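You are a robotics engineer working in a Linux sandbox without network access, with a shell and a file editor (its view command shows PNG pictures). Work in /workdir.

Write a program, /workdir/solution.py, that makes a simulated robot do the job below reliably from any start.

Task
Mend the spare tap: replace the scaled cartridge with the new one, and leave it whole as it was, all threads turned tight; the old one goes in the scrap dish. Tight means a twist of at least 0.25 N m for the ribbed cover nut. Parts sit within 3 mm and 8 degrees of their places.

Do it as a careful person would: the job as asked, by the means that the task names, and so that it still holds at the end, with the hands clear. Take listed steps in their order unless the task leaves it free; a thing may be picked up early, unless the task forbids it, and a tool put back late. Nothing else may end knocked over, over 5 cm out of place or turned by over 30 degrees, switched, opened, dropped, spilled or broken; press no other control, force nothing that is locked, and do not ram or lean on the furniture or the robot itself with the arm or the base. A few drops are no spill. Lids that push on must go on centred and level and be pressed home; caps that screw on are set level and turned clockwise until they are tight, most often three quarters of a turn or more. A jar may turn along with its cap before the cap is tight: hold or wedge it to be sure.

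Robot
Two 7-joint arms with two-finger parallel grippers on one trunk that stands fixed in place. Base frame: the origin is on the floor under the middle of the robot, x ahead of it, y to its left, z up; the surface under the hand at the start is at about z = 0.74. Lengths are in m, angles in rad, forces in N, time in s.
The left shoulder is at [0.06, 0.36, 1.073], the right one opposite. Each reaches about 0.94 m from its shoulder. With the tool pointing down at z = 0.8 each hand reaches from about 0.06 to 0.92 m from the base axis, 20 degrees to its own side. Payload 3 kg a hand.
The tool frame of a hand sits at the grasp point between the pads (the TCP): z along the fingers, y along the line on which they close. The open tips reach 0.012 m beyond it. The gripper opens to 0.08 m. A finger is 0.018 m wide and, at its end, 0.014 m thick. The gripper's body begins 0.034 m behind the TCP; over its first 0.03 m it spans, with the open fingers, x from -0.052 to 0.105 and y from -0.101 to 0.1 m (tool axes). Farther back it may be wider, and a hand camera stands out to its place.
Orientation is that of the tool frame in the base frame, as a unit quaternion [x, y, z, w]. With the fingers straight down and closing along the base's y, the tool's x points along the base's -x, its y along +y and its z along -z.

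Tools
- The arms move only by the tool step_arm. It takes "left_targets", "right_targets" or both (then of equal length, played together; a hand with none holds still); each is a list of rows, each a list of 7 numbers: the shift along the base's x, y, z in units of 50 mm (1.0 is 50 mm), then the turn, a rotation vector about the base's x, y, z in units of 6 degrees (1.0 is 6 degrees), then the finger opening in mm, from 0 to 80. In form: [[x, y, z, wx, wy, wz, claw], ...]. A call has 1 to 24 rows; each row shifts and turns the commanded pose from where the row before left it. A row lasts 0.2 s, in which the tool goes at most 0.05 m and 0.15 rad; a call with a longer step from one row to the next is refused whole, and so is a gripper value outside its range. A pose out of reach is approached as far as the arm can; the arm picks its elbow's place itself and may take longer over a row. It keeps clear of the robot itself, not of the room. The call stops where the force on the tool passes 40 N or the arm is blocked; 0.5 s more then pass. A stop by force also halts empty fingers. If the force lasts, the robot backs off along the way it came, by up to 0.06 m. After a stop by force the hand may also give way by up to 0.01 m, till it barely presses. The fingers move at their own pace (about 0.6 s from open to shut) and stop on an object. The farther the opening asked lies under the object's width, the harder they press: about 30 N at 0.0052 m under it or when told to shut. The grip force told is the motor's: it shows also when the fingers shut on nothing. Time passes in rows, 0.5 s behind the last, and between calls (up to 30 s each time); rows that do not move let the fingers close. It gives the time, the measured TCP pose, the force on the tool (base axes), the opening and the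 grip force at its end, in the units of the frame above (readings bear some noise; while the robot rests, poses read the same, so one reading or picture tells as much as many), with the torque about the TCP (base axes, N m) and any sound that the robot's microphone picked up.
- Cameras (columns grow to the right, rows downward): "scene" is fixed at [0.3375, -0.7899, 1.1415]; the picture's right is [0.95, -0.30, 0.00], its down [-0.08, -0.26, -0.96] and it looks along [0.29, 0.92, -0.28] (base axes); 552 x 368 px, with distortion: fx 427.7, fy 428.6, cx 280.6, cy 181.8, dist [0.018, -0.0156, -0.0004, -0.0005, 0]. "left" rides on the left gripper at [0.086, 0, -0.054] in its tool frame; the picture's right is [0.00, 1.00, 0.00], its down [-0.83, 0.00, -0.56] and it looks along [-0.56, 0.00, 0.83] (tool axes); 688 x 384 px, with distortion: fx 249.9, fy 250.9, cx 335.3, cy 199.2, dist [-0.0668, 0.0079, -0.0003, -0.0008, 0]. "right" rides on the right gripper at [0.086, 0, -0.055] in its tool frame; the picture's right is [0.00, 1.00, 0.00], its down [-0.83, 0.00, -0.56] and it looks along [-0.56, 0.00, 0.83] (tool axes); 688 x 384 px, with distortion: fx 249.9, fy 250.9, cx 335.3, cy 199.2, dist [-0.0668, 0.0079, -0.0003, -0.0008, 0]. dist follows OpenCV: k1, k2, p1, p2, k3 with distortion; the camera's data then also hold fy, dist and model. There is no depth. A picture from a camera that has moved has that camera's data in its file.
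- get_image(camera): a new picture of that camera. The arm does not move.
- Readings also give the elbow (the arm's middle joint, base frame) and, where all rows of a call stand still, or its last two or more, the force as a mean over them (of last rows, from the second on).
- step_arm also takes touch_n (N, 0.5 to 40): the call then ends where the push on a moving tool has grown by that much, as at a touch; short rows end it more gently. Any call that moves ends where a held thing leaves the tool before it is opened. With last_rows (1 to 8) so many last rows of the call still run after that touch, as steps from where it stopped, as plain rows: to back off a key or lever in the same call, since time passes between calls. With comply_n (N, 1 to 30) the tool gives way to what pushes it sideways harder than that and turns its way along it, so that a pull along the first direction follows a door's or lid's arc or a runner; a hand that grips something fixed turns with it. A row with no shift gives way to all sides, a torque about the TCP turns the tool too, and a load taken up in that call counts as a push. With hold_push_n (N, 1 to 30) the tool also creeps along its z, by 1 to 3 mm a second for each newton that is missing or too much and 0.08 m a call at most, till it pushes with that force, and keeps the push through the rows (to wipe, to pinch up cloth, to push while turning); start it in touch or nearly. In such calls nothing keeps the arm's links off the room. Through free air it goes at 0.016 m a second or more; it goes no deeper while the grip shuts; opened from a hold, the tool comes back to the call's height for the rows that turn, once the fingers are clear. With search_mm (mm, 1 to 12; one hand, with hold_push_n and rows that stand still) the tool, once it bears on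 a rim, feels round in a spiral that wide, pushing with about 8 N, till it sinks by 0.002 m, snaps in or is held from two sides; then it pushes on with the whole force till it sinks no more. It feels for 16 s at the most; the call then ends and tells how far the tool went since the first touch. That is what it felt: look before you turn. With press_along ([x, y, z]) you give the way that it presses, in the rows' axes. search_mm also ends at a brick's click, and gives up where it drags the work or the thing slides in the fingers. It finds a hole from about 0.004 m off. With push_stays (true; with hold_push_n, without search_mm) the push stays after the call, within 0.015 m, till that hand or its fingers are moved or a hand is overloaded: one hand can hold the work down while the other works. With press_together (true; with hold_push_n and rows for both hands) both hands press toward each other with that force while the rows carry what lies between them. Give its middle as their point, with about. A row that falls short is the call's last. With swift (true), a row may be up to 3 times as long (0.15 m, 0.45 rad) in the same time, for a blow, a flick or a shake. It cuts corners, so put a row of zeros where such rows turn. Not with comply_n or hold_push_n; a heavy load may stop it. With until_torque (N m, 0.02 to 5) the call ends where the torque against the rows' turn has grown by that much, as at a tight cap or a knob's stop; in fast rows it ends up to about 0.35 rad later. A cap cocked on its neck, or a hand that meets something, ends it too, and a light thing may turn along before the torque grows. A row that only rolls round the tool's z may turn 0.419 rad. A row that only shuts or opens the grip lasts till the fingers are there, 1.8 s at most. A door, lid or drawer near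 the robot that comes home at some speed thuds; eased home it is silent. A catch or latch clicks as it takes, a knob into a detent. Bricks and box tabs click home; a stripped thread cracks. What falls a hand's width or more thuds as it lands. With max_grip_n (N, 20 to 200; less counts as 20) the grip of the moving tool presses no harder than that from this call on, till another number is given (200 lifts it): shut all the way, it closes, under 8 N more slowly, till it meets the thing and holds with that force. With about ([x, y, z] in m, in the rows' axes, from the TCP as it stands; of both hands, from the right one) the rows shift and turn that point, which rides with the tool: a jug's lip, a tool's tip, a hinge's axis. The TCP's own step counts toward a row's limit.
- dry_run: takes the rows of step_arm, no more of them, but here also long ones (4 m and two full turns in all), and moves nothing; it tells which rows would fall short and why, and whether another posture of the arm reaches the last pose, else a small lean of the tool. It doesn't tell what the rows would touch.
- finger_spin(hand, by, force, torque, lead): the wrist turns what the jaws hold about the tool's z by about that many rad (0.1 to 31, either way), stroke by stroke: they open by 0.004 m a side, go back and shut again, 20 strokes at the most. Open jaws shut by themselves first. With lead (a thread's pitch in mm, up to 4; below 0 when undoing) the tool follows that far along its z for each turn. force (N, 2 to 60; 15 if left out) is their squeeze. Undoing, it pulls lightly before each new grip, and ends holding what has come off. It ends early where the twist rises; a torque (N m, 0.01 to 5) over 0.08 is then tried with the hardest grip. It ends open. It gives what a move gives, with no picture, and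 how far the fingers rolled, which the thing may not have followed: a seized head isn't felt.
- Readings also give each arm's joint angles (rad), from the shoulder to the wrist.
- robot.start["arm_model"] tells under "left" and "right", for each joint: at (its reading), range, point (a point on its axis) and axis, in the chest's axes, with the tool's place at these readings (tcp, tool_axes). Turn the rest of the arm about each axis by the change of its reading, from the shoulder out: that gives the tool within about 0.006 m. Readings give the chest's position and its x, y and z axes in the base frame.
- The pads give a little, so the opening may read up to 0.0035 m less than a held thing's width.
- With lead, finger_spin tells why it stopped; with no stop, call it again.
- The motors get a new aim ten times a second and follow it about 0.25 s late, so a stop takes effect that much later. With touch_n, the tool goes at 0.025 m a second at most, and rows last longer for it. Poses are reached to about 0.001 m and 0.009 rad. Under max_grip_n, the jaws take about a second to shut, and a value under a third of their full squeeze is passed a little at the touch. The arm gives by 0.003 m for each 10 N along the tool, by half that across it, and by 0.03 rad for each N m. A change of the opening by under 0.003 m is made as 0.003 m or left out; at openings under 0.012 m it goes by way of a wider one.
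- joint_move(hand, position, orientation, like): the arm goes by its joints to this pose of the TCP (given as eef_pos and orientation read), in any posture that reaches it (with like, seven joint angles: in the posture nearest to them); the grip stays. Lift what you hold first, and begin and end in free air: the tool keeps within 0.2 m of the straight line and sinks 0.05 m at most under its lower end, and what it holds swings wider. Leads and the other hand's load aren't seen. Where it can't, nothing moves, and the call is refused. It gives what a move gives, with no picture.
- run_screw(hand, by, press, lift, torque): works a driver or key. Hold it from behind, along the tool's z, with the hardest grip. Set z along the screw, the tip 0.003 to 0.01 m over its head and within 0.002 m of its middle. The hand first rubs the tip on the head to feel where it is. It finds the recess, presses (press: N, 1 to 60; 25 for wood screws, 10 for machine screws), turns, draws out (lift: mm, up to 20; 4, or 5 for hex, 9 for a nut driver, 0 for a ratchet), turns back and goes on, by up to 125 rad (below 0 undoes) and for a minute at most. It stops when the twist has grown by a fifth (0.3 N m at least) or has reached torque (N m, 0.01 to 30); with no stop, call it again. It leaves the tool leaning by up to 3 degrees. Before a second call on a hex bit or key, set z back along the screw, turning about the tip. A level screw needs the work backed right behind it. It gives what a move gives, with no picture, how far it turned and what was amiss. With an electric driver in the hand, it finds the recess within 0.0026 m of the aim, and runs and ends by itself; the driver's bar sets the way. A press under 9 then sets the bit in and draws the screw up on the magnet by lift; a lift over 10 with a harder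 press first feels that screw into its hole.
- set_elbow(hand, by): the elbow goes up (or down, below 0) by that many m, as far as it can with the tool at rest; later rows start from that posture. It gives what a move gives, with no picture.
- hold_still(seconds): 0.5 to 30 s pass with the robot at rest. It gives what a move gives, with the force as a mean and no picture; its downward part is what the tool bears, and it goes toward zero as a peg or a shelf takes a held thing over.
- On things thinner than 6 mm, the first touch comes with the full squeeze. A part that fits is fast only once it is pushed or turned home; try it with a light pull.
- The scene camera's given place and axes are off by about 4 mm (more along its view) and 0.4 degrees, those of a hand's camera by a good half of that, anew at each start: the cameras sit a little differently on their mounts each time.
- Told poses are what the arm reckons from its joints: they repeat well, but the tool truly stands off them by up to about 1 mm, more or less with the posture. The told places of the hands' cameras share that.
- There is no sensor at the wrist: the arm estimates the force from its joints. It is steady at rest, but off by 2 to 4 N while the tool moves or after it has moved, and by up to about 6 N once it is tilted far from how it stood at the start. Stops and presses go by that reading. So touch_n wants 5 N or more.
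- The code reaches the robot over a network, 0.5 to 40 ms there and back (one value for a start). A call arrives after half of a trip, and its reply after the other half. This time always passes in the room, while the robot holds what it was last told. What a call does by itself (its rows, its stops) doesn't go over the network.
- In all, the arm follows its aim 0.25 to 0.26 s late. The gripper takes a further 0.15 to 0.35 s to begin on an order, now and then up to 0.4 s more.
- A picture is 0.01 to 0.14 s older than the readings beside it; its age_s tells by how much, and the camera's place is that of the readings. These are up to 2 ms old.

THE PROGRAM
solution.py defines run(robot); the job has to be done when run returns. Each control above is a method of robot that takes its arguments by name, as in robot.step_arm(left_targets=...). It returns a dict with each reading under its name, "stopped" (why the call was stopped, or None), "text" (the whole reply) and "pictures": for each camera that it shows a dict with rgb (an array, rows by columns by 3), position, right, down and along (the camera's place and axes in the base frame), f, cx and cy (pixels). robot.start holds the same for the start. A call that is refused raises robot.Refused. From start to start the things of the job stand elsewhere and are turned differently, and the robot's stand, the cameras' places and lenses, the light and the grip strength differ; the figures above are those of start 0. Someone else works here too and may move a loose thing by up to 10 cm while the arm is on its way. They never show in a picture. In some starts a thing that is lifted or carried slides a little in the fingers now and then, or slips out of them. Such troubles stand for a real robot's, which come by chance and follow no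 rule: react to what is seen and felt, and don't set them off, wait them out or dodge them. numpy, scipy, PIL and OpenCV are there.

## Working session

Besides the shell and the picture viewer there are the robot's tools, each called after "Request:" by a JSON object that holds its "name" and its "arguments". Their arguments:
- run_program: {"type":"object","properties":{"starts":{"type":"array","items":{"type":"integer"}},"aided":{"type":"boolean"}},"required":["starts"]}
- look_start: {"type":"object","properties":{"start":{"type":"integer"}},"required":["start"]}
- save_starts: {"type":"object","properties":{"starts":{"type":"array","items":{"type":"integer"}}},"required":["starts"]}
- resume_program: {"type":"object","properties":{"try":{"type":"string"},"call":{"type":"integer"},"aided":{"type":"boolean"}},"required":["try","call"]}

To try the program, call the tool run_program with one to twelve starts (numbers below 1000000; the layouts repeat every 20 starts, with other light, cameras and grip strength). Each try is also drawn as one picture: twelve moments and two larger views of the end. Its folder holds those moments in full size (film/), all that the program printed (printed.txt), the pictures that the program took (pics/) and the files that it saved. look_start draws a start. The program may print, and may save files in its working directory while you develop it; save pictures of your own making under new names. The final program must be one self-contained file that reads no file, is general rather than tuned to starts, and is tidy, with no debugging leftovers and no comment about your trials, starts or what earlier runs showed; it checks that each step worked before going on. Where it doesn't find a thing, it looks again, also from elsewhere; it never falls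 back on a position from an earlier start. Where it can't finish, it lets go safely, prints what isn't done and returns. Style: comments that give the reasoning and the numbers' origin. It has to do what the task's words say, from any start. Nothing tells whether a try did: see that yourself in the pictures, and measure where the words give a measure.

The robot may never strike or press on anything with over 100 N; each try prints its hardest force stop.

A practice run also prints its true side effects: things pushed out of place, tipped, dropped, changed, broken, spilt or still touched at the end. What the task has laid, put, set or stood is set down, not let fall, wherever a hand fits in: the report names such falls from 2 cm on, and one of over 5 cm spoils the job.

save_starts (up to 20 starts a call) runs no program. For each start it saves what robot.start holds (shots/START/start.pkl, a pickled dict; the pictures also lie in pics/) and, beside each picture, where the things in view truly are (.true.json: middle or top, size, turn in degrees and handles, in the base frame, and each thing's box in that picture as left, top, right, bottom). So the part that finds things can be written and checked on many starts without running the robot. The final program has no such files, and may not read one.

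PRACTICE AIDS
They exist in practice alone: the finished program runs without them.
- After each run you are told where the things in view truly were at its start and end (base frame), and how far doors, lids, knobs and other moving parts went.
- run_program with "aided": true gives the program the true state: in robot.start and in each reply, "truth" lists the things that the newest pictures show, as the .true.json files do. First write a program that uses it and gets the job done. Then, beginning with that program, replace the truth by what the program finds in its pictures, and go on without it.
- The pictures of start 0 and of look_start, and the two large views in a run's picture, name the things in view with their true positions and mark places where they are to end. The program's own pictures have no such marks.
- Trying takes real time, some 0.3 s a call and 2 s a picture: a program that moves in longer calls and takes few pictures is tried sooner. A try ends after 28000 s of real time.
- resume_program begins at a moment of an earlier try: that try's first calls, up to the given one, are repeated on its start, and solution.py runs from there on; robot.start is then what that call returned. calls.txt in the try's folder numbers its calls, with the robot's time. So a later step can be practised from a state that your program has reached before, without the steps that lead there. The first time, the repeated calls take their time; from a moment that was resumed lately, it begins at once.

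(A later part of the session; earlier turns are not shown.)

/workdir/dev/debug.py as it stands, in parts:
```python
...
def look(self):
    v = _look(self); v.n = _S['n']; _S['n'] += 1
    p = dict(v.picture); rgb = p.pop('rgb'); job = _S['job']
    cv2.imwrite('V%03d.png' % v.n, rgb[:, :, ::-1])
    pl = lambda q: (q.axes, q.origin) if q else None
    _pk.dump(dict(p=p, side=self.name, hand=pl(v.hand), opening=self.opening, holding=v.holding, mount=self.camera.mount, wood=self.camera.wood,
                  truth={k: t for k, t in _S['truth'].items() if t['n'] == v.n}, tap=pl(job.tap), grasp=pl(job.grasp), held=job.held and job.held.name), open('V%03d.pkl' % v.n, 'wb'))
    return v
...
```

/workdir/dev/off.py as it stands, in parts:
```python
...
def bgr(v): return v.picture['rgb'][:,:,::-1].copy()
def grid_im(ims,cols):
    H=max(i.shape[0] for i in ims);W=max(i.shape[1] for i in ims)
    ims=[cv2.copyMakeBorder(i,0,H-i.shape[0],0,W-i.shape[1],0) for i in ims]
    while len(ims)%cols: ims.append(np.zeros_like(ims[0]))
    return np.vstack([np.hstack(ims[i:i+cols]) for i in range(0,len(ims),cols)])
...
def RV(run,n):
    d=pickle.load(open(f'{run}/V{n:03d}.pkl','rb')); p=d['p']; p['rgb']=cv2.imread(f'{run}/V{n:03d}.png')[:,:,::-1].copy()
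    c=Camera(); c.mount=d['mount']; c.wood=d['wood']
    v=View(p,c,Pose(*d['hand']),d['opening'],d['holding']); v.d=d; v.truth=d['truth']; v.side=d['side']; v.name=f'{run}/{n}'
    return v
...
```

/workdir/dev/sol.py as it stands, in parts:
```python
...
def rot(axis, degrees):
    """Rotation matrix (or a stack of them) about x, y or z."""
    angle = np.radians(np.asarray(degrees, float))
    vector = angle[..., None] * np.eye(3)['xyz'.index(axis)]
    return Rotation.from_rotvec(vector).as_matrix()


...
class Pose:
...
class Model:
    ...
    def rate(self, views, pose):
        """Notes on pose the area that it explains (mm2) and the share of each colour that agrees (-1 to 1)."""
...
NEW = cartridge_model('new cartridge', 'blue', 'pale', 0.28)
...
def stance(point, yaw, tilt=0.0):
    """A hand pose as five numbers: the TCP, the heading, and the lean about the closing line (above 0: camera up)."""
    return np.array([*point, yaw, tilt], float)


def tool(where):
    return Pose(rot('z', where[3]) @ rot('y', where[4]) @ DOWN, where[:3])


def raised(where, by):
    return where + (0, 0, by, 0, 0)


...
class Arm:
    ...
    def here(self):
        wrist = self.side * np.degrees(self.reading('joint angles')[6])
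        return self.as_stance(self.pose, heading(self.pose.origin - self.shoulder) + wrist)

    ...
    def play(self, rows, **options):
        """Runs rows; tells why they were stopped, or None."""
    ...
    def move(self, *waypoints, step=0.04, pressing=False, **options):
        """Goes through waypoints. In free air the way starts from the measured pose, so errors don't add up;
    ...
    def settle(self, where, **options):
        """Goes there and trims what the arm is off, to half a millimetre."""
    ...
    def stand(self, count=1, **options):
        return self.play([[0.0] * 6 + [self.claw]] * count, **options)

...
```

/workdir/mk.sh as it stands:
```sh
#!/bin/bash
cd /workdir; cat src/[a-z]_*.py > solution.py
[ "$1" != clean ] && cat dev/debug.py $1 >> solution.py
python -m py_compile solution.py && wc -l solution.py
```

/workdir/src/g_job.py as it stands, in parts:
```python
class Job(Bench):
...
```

Request:
{"name": "resume_program", "arguments": {"try": "014_start50", "call": 229, "aided": true}}

```text
start 50: the program ran to its end; ended at 597 s after 114 calls; force stops 0; side effects: tap handle is still touched; picture: runs/019_start50/film.png
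truly, at the start (base frame, m): new cartridge middle [0.381, 0.062, 0.774], turned -88.0 degrees; ribbed cover nut middle [0.518, 0.024, 0.852], turned -90.0 degrees; tap handle middle [0.479, 0.024, 0.892], turned -90.0 degrees; scrap dish top [0.467, -0.12, 0.744], turned 73.0 degrees; scrap dish middle [0.467, -0.12, 0.751], turned -107.0 degrees; filter housing middle [0.553, 0.319, 0.8], turned 90.0 degrees; leaflet middle [0.723, 0.042, 0.873], turned -89.0 degrees; swan-neck spout middle [0.35, 0.386, 0.833], turned -90.0 degrees
truly, at the end (base frame, m): new cartridge middle [0.517, 0.024, 0.859], turned -89.0 degrees; ribbed cover nut middle [0.518, 0.024, 0.852], turned 78.0 degrees; tap handle middle [0.478, 0.024, 0.921], turned -90.0 degrees; scaled cartridge middle [0.466, -0.118, 0.778], turned -164.0 degrees; scrap dish top [0.467, -0.12, 0.744], turned 73.0 degrees; leaflet middle [0.723, 0.042, 0.873], turned -89.0 degrees; scrap dish middle [0.467, -0.12, 0.751], turned -107.0 degrees; filter housing middle [0.553, 0.319, 0.8], turned 90.0 degrees; swan-neck spout middle [0.35, 0.386, 0.833], turned -90.0 degrees; inlet elbow middle [0.386, 0.436, 0.769], turned -90.0 degrees; vent stopper middle [0.378, 0.484, 0.764], turned -90.0 degrees; filter housing middle [0.503, 0.409, 0.8], turned 90.0 degrees; flow knob middle [0.378, 0.579, 0.75], turned 90.0 degrees; fitting stand middle [0.378, 0.434, 0.752], turned -90.0 degrees; filter housing middle [0.623, 0.409, 0.8], turned 90.0 degrees; sealing ring middle [0.378, 0.716, 0.758], turned 90.0 degrees
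(0, 0, 0, 0) z1.8 [-0.9, -0.6] (0, -90.0, [0.478, 0.023, 0.921])
(1.5, 0, 0, 0) z14.3 [2.1, -1.8] (0, -90.0, [0.476, 0.024, 0.921])
(-1.5, 0, 0, 0) z2.0 [-2.0, 0.4] (0, -89.0, [0.481, 0.024, 0.921])
(3, 0, 0, 0) z17.8 [-0.4, 0.1] (0, -89.0, [0.475, 0.023, 0.921])
(-3, 0, 0, 0) z15.2 [-0.3, 0.1] (0, -89.0, [0.482, 0.024, 0.921])
(0, 3, 0, 0) z17.8 [-1.4, 0.9] (0, -90.0, [0.478, 0.027, 0.921])
(4.5, 0, 0, 0) z17.7 [-1.3, -0.4] (0, -90.0, [0.474, 0.023, 0.921])
(-4.5, 0, 0, 0) z17.6 [-0.8, 1.4] (0, -89.0, [0.483, 0.024, 0.921])
(0, 0, 5, 0) z1.9 [-0.8, 0.1] (0, -84.0, [0.477, 0.02, 0.921])
(0, 0, -5, 0) z12.2 [-0.3, 0.9] (0, -94.0, [0.478, 0.026, 0.921])
(0, 0, 10, 0) z13.8 [-1.4, -0.5] (0, -80.0, [0.479, 0.018, 0.921])
(0, 0, -10, 0) z13.8 [-0.4, -0.5] (0, -99.0, [0.478, 0.031, 0.92])
(0, 0, 16, 0) z14.2 [-2.5, -0.5] (0, -73.0, [0.48, 0.013, 0.921])
(0, 0, 0, 3) z2.5 [0.0, -0.2] (3, -89.0, [0.478, 0.023, 0.922])
(0, 0, 0, -3) z2.6 [-0.2, 0.0] (3, -89.0, [0.479, 0.023, 0.919])
(0, 0, 0, 6) z6.9 [-0.1, -1.1] (6, -89.0, [0.478, 0.024, 0.925])
(0, 0, 0, -6) z6.6 [-0.5, -1.0] (6, -89.0, [0.479, 0.023, 0.916])
(0, 0, 0, 10) z14.5 [1.1, 1.4] (10, -89.0, [0.477, 0.024, 0.928])
(0, 0, 0, 0) z2.0 [-0.3, -0.6] (0, -90.0, [0.478, 0.024, 0.921])
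```

```bash
cd /workdir && cat > dev/x1.py <<'E'

def run(robot):
    j = Job(robot); arm = j.arm = j.main = j.arms[0]
    arm.claw = 0; h = arm.here
    kind = 0 if arm.opening < 0.02 else 1 if arm.opening > 0.048 else 2
    above = (0.042, 0.07, 0.036)[kind]
    home = stance((0.5174, 0.0236, h[2] - above), round(h[3] / 5) * 5)
    if kind == 0: home[:2] = h[:2]
    start = (0.032, 0.03, 0.026)[kind]
    ex = tool(home).axes[:, 0]; ey = tool(home).axes[:, 1]
    cases = [(3,0,0,0),(-3,0,0,0),(0,3,0,0),(5,0,0,0),(-5,0,0,0)] + ([] if kind == 1 else [(0,0,7,0),(0,0,-11,0),(3,0,6,0)]) + [(0,0,0,5),(0,0,0,-5),(0,0,0,10),(0,0,0,0)]
    heard = lambda: [l for l in arm.readings['text'].split('\n') if 'heard' in l]
    Z = lambda: round((arm.height - home[2]) * 1000, 1)
    goal = (1.5, 8.5, 3)[kind]
    for dx, dy, yaw, tilt in cases:
        w = home + np.r_[(dx * ex + dy * ey) / 1000, yaw, tilt]
        arm.settle(raised(w, start + 0.004), step=0.01)
        r = arm.move(raised(w, -0.006), step=0.002, touch_n=6)
        out = [Z()]
        if Z() > goal and (kind or Z() > 10):
            t0 = arm.readings['time_s']
            r = arm.stand(2, hold_push_n=8, search_mm=8); out += ['S', Z(), '%.0fs' % (arm.readings['time_s'] - t0), ((arm.here - w)[:2] * 1000).round(1), (r or '')[:60]] + heard()
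            if cases.index((dx, dy, yaw, tilt)) == 0: print(arm.readings['text'][:600])
        if kind != 1:
            for d in (4, 4, 4, -16, -4, -4):
                if Z() < goal: break
                n = abs(d) // 2
                arm.play([[0, 0, 0, 0, 0, d / 6 / n, 0]] * n + [[0] * 7] * 3, hold_push_n=6); out += ['Y', Z()] + heard()
        arm.aim = arm.pose
        arm.move(raised(arm.here, start + 0.008 - Z() / 1000), step=0.006); out += heard()
        arm.look(); t = [(t['tilt'], t['yaw']) for t in arm.readings['truth'] if ('new', 'nut', 'handle')[kind] in t['name']]
        print((dx, dy, yaw, tilt), *out, *t, round(arm.here[3]))
E
./mk.sh dev/x1.py
```

```text
1260 solution.py
```

Request:
{"name": "resume_program", "arguments": {"try": "014_start50", "call": 157, "aided": true}}

```text
start 50: the program ran to its end; ended at 483 s after 102 calls; force stops 0; side effects: tap cartridge is still touched; picture: runs/020_start50/film.png
truly, at the start (base frame, m): new cartridge middle [0.381, 0.062, 0.774], turned -88.0 degrees; ribbed cover nut middle [0.518, 0.024, 0.852], turned -90.0 degrees; tap handle middle [0.479, 0.024, 0.892], turned -90.0 degrees; scrap dish top [0.467, -0.12, 0.744], turned 73.0 degrees; scrap dish middle [0.467, -0.12, 0.751], turned -107.0 degrees; filter housing middle [0.553, 0.319, 0.8], turned 90.0 degrees; leaflet middle [0.723, 0.042, 0.873], turned -89.0 degrees; swan-neck spout middle [0.35, 0.386, 0.833], turned -90.0 degrees
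truly, at the end (base frame, m): new cartridge middle [0.516, 0.024, 0.901], turned -90.0 degrees; ribbed cover nut middle [0.361, -0.039, 0.754], turned -18.0 degrees; tap handle middle [0.407, 0.176, 0.763], turned -79.0 degrees; scaled cartridge middle [0.466, -0.118, 0.778], turned -164.0 degrees; scrap dish top [0.467, -0.12, 0.744], turned 73.0 degrees; leaflet middle [0.723, 0.042, 0.873], turned -89.0 degrees; scrap dish middle [0.467, -0.12, 0.751], turned -107.0 degrees; filter housing middle [0.553, 0.319, 0.8], turned 90.0 degrees; swan-neck spout middle [0.35, 0.386, 0.833], turned -90.0 degrees; inlet elbow middle [0.386, 0.436, 0.769], turned -90.0 degrees; vent stopper middle [0.378, 0.484, 0.764], turned -90.0 degrees; filter housing middle [0.503, 0.409, 0.8], turned 90.0 degrees; flow knob middle [0.378, 0.579, 0.75], turned 90.0 degrees; fitting stand middle [0.378, 0.434, 0.752], turned -90.0 degrees; filter housing middle [0.623, 0.409, 0.8], turned 90.0 degrees; sealing ring middle [0.378, 0.716, 0.758], turned 90.0 degrees
time_s: 305.1
left_eef_pos: [0.3496, 0.4983, 1.15]
left_orientation: [0.001, 1.0, -0.002, 0.004]
left_ft_force: [-2.4, 1.6, -0.9]
left_mean force: [-2.5, 1.54, -1.16]
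left_torque: [-0.15, -0.36, -0.1]
left_opening: 0.08
left_grip_force: 0.1
left_joint angles: [-0.401, -0.771, -0.038, 2.555, -0.019, 1.351, -0.424]
left_elbow: [-0.09, 0.3, 1.3572]
right_eef_pos: [0.5166, 0.0244, 0.888]
right_orientation: [0.002, 1.0, -0.001, -0.002]
right_ft_force: [-2.4, -0.8, 0.7]
right_mean force: [-0.64, -0.57, 2.89]
right_torque: [0.07, -0.34, 0.01]
right_opening: 0.0085
right_grip_force: 34.4
right_joint a
(3, 0, 0, 0) 23.6 S -0.3 4s [3.  0.1] stopped in row 2 (right hand): it sank and bears again, or i (0, -89.0) 0
(-3, 0, 0, 0) 23.5 S -0.5 3s [-2.1 -1.2] stopped in row 2 (right hand): it sank and bears again, or i (1, -90.0) 0
(0, 3, 0, 0) 25.5 S -0.7 5s [ 0.7 -3.1] stopped in row 2 (right hand): it sank and bears again, or i (0, -90.0) 0
(5, 0, 0, 0) 25.5 S -0.6 7s [5.1 0.1] stopped in row 2 (right hand): it sank and bears again, or i (0, -90.0) 0
(-5, 0, 0, 0) 25.6 S -0.2 5s [-3.5  0.3] stopped in row 2 (right hand): it sank and bears again, or i (1, -90.0) 0
(0, 0, 7, 0) 7.2 Y 7.1 Y 7.2 Y 7.1 Y -0.6 (1, -87.0) 3
(0, 0, -11, 0) 7.0 Y 7.1 Y 7.1 Y -0.4 (1, -89.0) 1
(3, 0, 6, 0) 25.2 S 6.9 5s [ 4.1 -1. ] stopped in row 2 (right hand): it sank and bears again, or i Y 6.8 Y 6.8 Y 6.8 Y 0.2 (1, -88.0) 2
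(0, 0, 0, 5) 24.4 S 4.1 11s [4.3 0.3] stopped in row 2 (right hand): it sank and bears again, or i Y 2.7 Y 2.3 Y 1.8 Y -0.3 (4, -94.0) -4
(0, 0, 0, -5) 24.1 S -0.6 6s [0.3 0.9] stopped in row 2 (right hand): it sank and bears again, or i (1, -91.0) -1
(0, 0, 0, 10) 24.2 S 23.1 17s [ 3.6 -1.3]  Y 23.4 Y 23.4 Y 23.5 Y 23.5 Y 23.3 Y 23.6 (10, -100.0) -10
(0, 0, 0, 0) -1.3 (1, -90.0) 0
```

Request:
{"name": "resume_program", "arguments": {"try": "014_start50", "call": 185, "aided": true}}

```text
start 50: the program ran to its end; ended at 444 s after 60 calls; force stops 0; side effects: tap nut is still touched; picture: runs/021_start50/film.png
truly, at the start (base frame, m): new cartridge middle [0.381, 0.062, 0.774], turned -88.0 degrees; ribbed cover nut middle [0.518, 0.024, 0.852], turned -90.0 degrees; tap handle middle [0.479, 0.024, 0.892], turned -90.0 degrees; scrap dish top [0.467, -0.12, 0.744], turned 73.0 degrees; scrap dish middle [0.467, -0.12, 0.751], turned -107.0 degrees; filter housing middle [0.553, 0.319, 0.8], turned 90.0 degrees; leaflet middle [0.723, 0.042, 0.873], turned -89.0 degrees; swan-neck spout middle [0.35, 0.386, 0.833], turned -90.0 degrees
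truly, at the end (base frame, m): new cartridge middle [0.517, 0.024, 0.859], turned -89.0 degrees; ribbed cover nut middle [0.521, 0.023, 0.89], turned 94.0 degrees; tap handle middle [0.407, 0.176, 0.763], turned -79.0 degrees; scaled cartridge middle [0.466, -0.118, 0.778], turned -164.0 degrees; scrap dish top [0.467, -0.12, 0.744], turned 73.0 degrees; leaflet middle [0.723, 0.042, 0.873], turned -89.0 degrees; scrap dish middle [0.467, -0.12, 0.751], turned -107.0 degrees; filter housing middle [0.553, 0.319, 0.8], turned 90.0 degrees; swan-neck spout middle [0.35, 0.386, 0.833], turned -90.0 degrees; inlet elbow middle [0.386, 0.436, 0.769], turned -90.0 degrees; vent stopper middle [0.378, 0.484, 0.764], turned -90.0 degrees; filter housing middle [0.503, 0.409, 0.8], turned 90.0 degrees; filter housing middle [0.623, 0.409, 0.8], turned 90.0 degrees; flow knob middle [0.378, 0.579, 0.75], turned 90.0 degrees; fitting stand middle [0.378, 0.434, 0.752], turned -90.0 degrees; sealing ring middle [0.378, 0.716, 0.758], turned 90.0 degrees
time_s: 355.1
left_eef_pos: [0.3498, 0.4983, 1.15]
left_orientation: [0.001, 1.0, -0.002, 0.004]
left_ft_force: [-0.9, 0.4, -1.5]
left_mean force: [-1.28, 0.39, -1.06]
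left_torque: [-0.12, -0.26, -0.07]
left_opening: 0.08
left_grip_force: 0.1
left_joint angles: [-0.4, -0.771, -0.038, 2.555, -0.021, 1.351, -0.424]
left_elbow: [-0.09, 0.3, 1.3572]
right_eef_pos: [0.5169, 0.0239, 0.8749]
right_orientation: [0.999, 0.031, 0.007, -0.006]
right_ft_force: [-1.9, -1.7, -1.1]
right_mean force: [-2.03, -0.32, 7.47]
right_torque: [0.22, -0.24, -0.03]
right_opening: 0.0505
right_grip_force: 33.9
right_joi
(3, 0, 0, 0) 19.0 S 12.7 10s [-3.5  0. ] stopped in row 2 (right hand): it sank and bears again, or i (6, 92.0) 184
(-3, 0, 0, 0) 16.1 S 6.0 3s [1.4 0.2] stopped in row 2 (right hand): it sank and bears again, or i (0, 94.0) 185
(0, 3, 0, 0) 21.8 S 14.0 3s [-0.5  1.5] stopped in row 2 (right hand): it sank and bears again, or i (3, 94.0) 185
(5, 0, 0, 0) 20.4 S 12.9 6s [-2.4  0.1] stopped in row 2 (right hand): it sank and bears again, or i (9, 93.0) 184
(-5, 0, 0, 0) 26.8 S 15.7 3s [0.2 0.1] stopped in row 2 (right hand): it sank and bears again, or i (6, 94.0) 185
(0, 0, 0, 5) 13.5 S 5.6 4s [-1.8  0.1] stopped in row 2 (right hand): it sank and bears again, or i (0, 94.0) 185
(0, 0, 0, -5) 17.7 S 12.6 7s [ 1.4 -0.2] stopped in row 2 (right hand): it sank and bears again, or i (9, 94.0) 184
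(0, 0, 0, 10) 23.1 S 12.7 8s [1.4 1. ] stopped in row 2 (right hand): it sank and bears again, or i (7, 94.0) 184
(0, 0, 0, 0) 19.3 S 11.9 4s [ 3.2 -0.2] stopped in row 2 (right hand): it sank and bears again, or i (15, 94.0) 185
```

Request:
{"name": "resume_program", "arguments": {"try": "014_start50", "call": 229, "aided": true}}

```text
start 50: the program ran to its end; ended at 659 s after 95 calls; force stops 0; side effects: tap handle is still touched; picture: runs/022_start50/film.png
truly, at the start (base frame, m): new cartridge middle [0.381, 0.062, 0.774], turned -88.0 degrees; ribbed cover nut middle [0.518, 0.024, 0.852], turned -90.0 degrees; tap handle middle [0.479, 0.024, 0.892], turned -90.0 degrees; scrap dish top [0.467, -0.12, 0.744], turned 73.0 degrees; scrap dish middle [0.467, -0.12, 0.751], turned -107.0 degrees; filter housing middle [0.553, 0.319, 0.8], turned 90.0 degrees; leaflet middle [0.723, 0.042, 0.873], turned -89.0 degrees; swan-neck spout middle [0.35, 0.386, 0.833], turned -90.0 degrees
truly, at the end (base frame, m): new cartridge middle [0.517, 0.024, 0.859], turned -89.0 degrees; ribbed cover nut middle [0.518, 0.024, 0.852], turned 78.0 degrees; tap handle middle [0.48, 0.027, 0.92], turned -96.0 degrees; scaled cartridge middle [0.466, -0.118, 0.778], turned -164.0 degrees; scrap dish top [0.467, -0.12, 0.744], turned 73.0 degrees; leaflet middle [0.723, 0.042, 0.873], turned -89.0 degrees; scrap dish middle [0.467, -0.12, 0.751], turned -107.0 degrees; filter housing middle [0.553, 0.319, 0.8], turned 90.0 degrees; swan-neck spout middle [0.35, 0.386, 0.833], turned -90.0 degrees; inlet elbow middle [0.386, 0.436, 0.769], turned -90.0 degrees; vent stopper middle [0.378, 0.484, 0.764], turned -90.0 degrees; filter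 housing middle [0.503, 0.409, 0.8], turned 90.0 degrees; flow knob middle [0.378, 0.579, 0.75], turned 90.0 degrees; fitting stand middle [0.378, 0.434, 0.752], turned -90.0 degrees; filter housing middle [0.623, 0.409, 0.8], turned 90.0 degrees; sealing ring middle [0.378, 0.716, 0.758], turned 90.0 degrees
time_s: 478.2
left_eef_pos: [0.3497, 0.4982, 1.15]
left_orientation: [0.001, 1.0, -0.002, 0.004]
left_ft_force: [0.2, 0.3, 0.2]
left_mean force: [0.28, 0.31, 0.29]
left_torque: [-0.15, -0.05, 0.0]
left_opening: 0.08
left_grip_force: 0.0
left_joint angles: [-0.4, -0.771, -0.038, 2.555, -0.021, 1.351, -0.424]
left_elbow: [-0.09, 0.3, 1.3572]
right_eef_pos: [0.5179, 0.0236, 0.8895]
right_orientation: [-0.003, 1.0, -0.002, 0.001]
right_ft_force: [-1.2, -0.1, 0.7]
right_mean force: [-0.5, -0.09, 4.05]
right_torque: [0.25, -0.04, 0.0]
right_opening: 0.0428
right_grip_force: 34.1
right_joint angles: 
(3, 0, 0, 0) 17.5 S 1.8 5s [3.5 0. ] stopped in row 2 (right hand): it sank and bears again, or i (0, -89.0) 0
(-3, 0, 0, 0) 15.1 S 1.9 3s [-2.4 -0.1] stopped in row 2 (right hand): it sank and bears again, or i (0, -89.0) 0
(0, 3, 0, 0) 17.6 S 1.9 5s [ 0.4 -2.9] stopped in row 2 (right hand): it sank and bears again, or i (0, -89.0) 0
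(5, 0, 0, 0) 17.5 S 1.8 8s [ 5.4 -0.1] stopped in row 2 (right hand): it sank and bears again, or i (0, -89.0) 0
(-5, 0, 0, 0) 17.6 S 1.7 6s [-4.6 -0.1] stopped in row 2 (right hand): it sank and bears again, or i (0, -89.0) 0
(0, 0, 7, 0) 12.8 S 1.5 4s [ 0.6 -0.3] stopped in row 2 (right hand): it sank and bears again, or i (0, -83.0) 7
(0, 0, -11, 0) 13.8 S 13.7 6s [ 0.3 -0.1] stopped in row 2 (right hand): it sank and bears again, or i Y 12.9 Y 4.6 Y 1.7 (1, -88.0) 2
(3, 0, 6, 0) 17.6 S 1.8 7s [3.3 0. ] stopped in row 2 (right hand): it sank and bears again, or i (0, -84.0) 5
(0, 0, 0, 5) 5.0 S 2.4 11s [0.9 0.4] stopped in row 2 (right hand): it sank and bears again, or i (3, -90.0) 0
(0, 0, 0, -5) 6.4 S 2.2 15s [-0.1  0.1] stopped in row 2 (right hand): it sank and bears again, or i (2, -89.0) 1
(0, 0, 0, 10) 8.2 S 7.6 4s [1.7 0.3] stopped in row 2 (right hand): it sank and bears again, or i Y 7.5 Y 7.5 Y 7.5 Y 6.7 Y 6.7 Y 6.8 (0, -97.0) -12
(0, 0, 0, 0) 18.5 S 3.9 15s [ 0.3 -0.5] stopped in row 2 (right hand): it sank and bears again, or i Y 3.6 Y 3.6 Y 3.5 Y 3.4 Y 3.4 Y 3.4 (1, -96.0) -16
```

```bash
cd /workdir && grep -h "passed its limit" runs/014_start52/log.txt runs/014_start49/log.txt | sed 's/.*limit at//; s/(the.*\[/[/' ; grep -h -B6 "passed its limit" runs/014_start52/log.txt | grep -E "pick\(|inspect" | cut -c1-150 | head -4; ls runs/014_start49/film | head -30 | tr '\n' ' '; python - <<'E'
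import sys; sys.path.insert(0,'dev')
from off import *
a=[cv2.imread(f) for f in (sorted(glob.glob('runs/014_start49/film/*'))[9], sorted(glob.glob('runs/014_start43/film/*'))[6])]
a=[cv2.resize(i,(688,int(688*i.shape[0]/i.shape[1]))) for i in a]
b=[bgr(RV('runs/014_start48',n)) for n in (29,30)]
cv2.imwrite('v/a.png',grid_im(a+b,2))
E
```

```text
 40 N [0.782, 0.3513, 0.8758]
 44 N [0.7514, 0.3541, 0.8873]
 57 N [0.7696, 0.3586, 0.8865]
 44 N [0.7852, 0.3645, 0.8883]
 52 N [0.4552, -0.3593, 1.1553]
 42 N [0.4721, -0.3805, 1.1539]
 606       inspect(handle, [785.6 350.7 764. ])
 619     plan_pick(handle, P([811.  370.4 740. ] y-174.9 l0.0 ag0.45 ex1363 [0.45])) -> [-0.3044,left,..] 
 619     pick(handle, P([811.  370.4 740. ] y-174.9 l0.0 ag0.45 ex1363 [0.45]), [-0.3044,left,..])
 689     plan_pick(handle, P([743.1 387.7 740. ] y96.0 l0.0 ag0.66 ex2042 [0.66])) -> [-0.2331,left,..] 
00_0s.png 01_51s.png 02_74s.png 03_113s.png 04_161s.png 05_203s.png 06_285s.png 07_352s.png 08_488s.png 09_719s.png 10_801s.png 11_897s.png 
```

View /workdir/v/a.png

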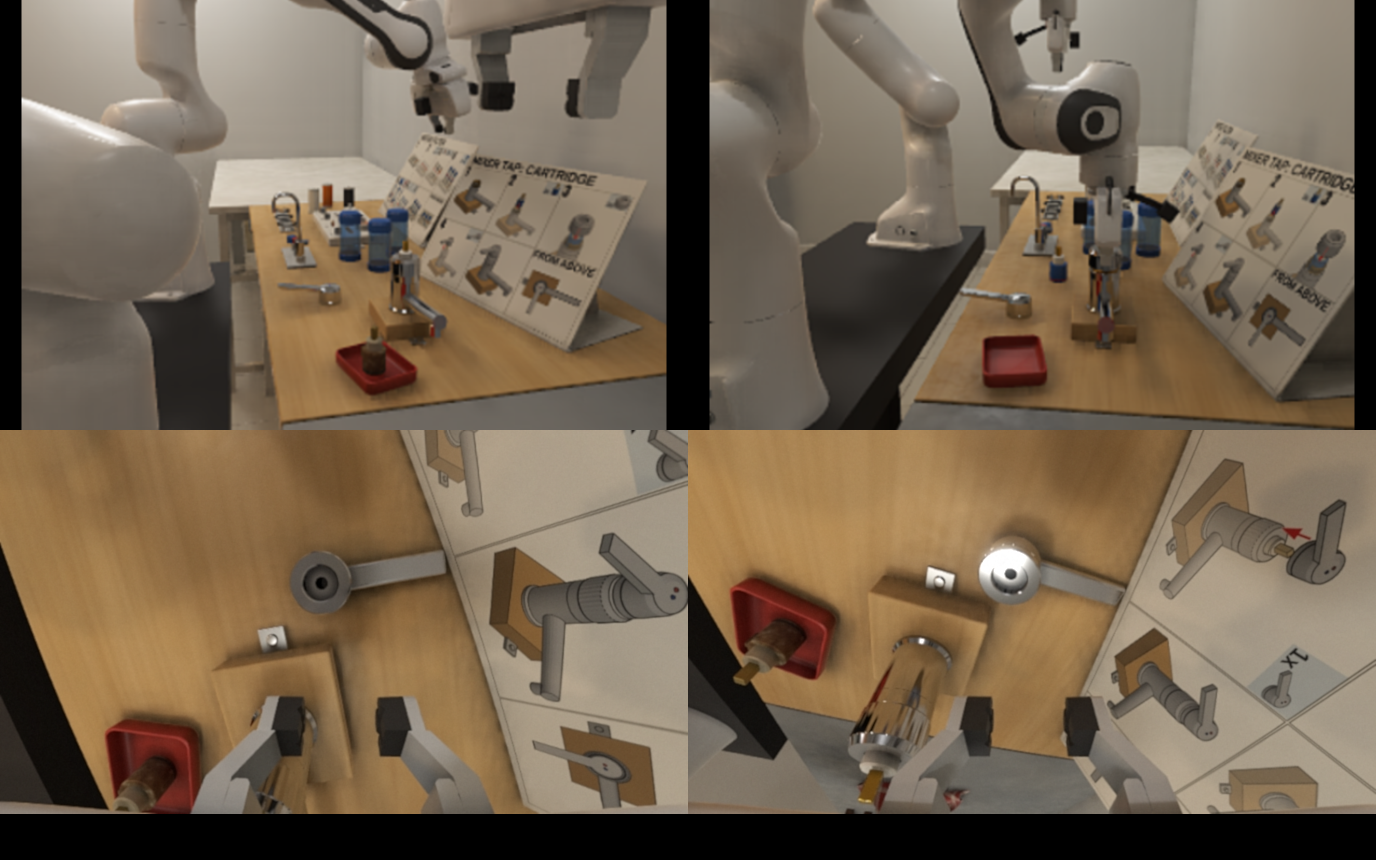

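```bash
cd /workdir && for s in 42 44 45 46 47 50 51; do grep -E "lower\(.*, 25\)" runs/014_start$s/log.txt | cut -c1-170; done; python - <<'E'
import sys; sys.path.insert(0,'dev')
from off import *
r='runs/014_start52'
for n in (19,20,21,22):
    v=RV(r,n); t=v.truth.get('new cartridge'); print(n,t and t['centre'], v.hand.origin, NEW.rate([v],Pose(rot('z',35),(0.5748,0.1151,0.74))).agrees)
E
```

```text
 598     lower([468.4  74.3 907.6   0.    0. ], 25) -> True @[468.   74.  916.5   0.1   0. ] F[-0.2, 1.3, 1.2] T0.03 op0.0 g20.4
 559     lower([467.5 -25.6 907.6   0.4   0. ], 25) -> True @[468.  -25.  915.7   0.2   0.1] F[0.6, 0.4, 1.1] T0.02 op0.0 g24.9
 604     lower([517.7 -25.4 907.6   0.8   0. ], 25) -> False @[518.3 -25.  916.4   0.8   0.1] F[-4.9, 3.7, 18.5] T0.09 op0.0 g23.2
 594     lower([468.   73.8 907.6   0.1   0. ], 25) -> True @[468.4  73.1 916.5   0.   -0.1] F[-1.1, 0.4, -0.3] T-0.26 op0.0 g25.2
 480     lower([ 468.3 -125.6  907.6    0.4    0. ], 25) -> True @[ 467.7 -125.6  916.4    0.5   -0.1] F[0.5, 0.2, -0.1] T-0.04 op0.0 g20.3
 480     lower([517.4  23.6 907.6   0.3   0. ], 25) -> False @[518.1  23.7 916.4   0.5  -0. ] F[-5.0, -5.2, 16.7] T-0.04 op0.0 g25.0
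 481     lower([618.3 124.6 907.6   0.1   0. ], 25) -> False @[619.2 124.5 916.3   0.3   0. ] F[-7.6, 8.1, 17.8] T0.12 op0.0 g33.3
19 [0.576, 0.117, 0.774] [0.5651 0.0589 0.8712] 0.6333333333333334
20 [0.576, 0.117, 0.774] [0.5749 0.1204 0.886 ] 0.6233333333333333
21 [0.576, 0.117, 0.774] [0.5604 0.1042 0.8716] 0.5099999999999999
22 [0.508, 0.143, 0.774] [0.5375 0.0703 0.8724] -1.0
```

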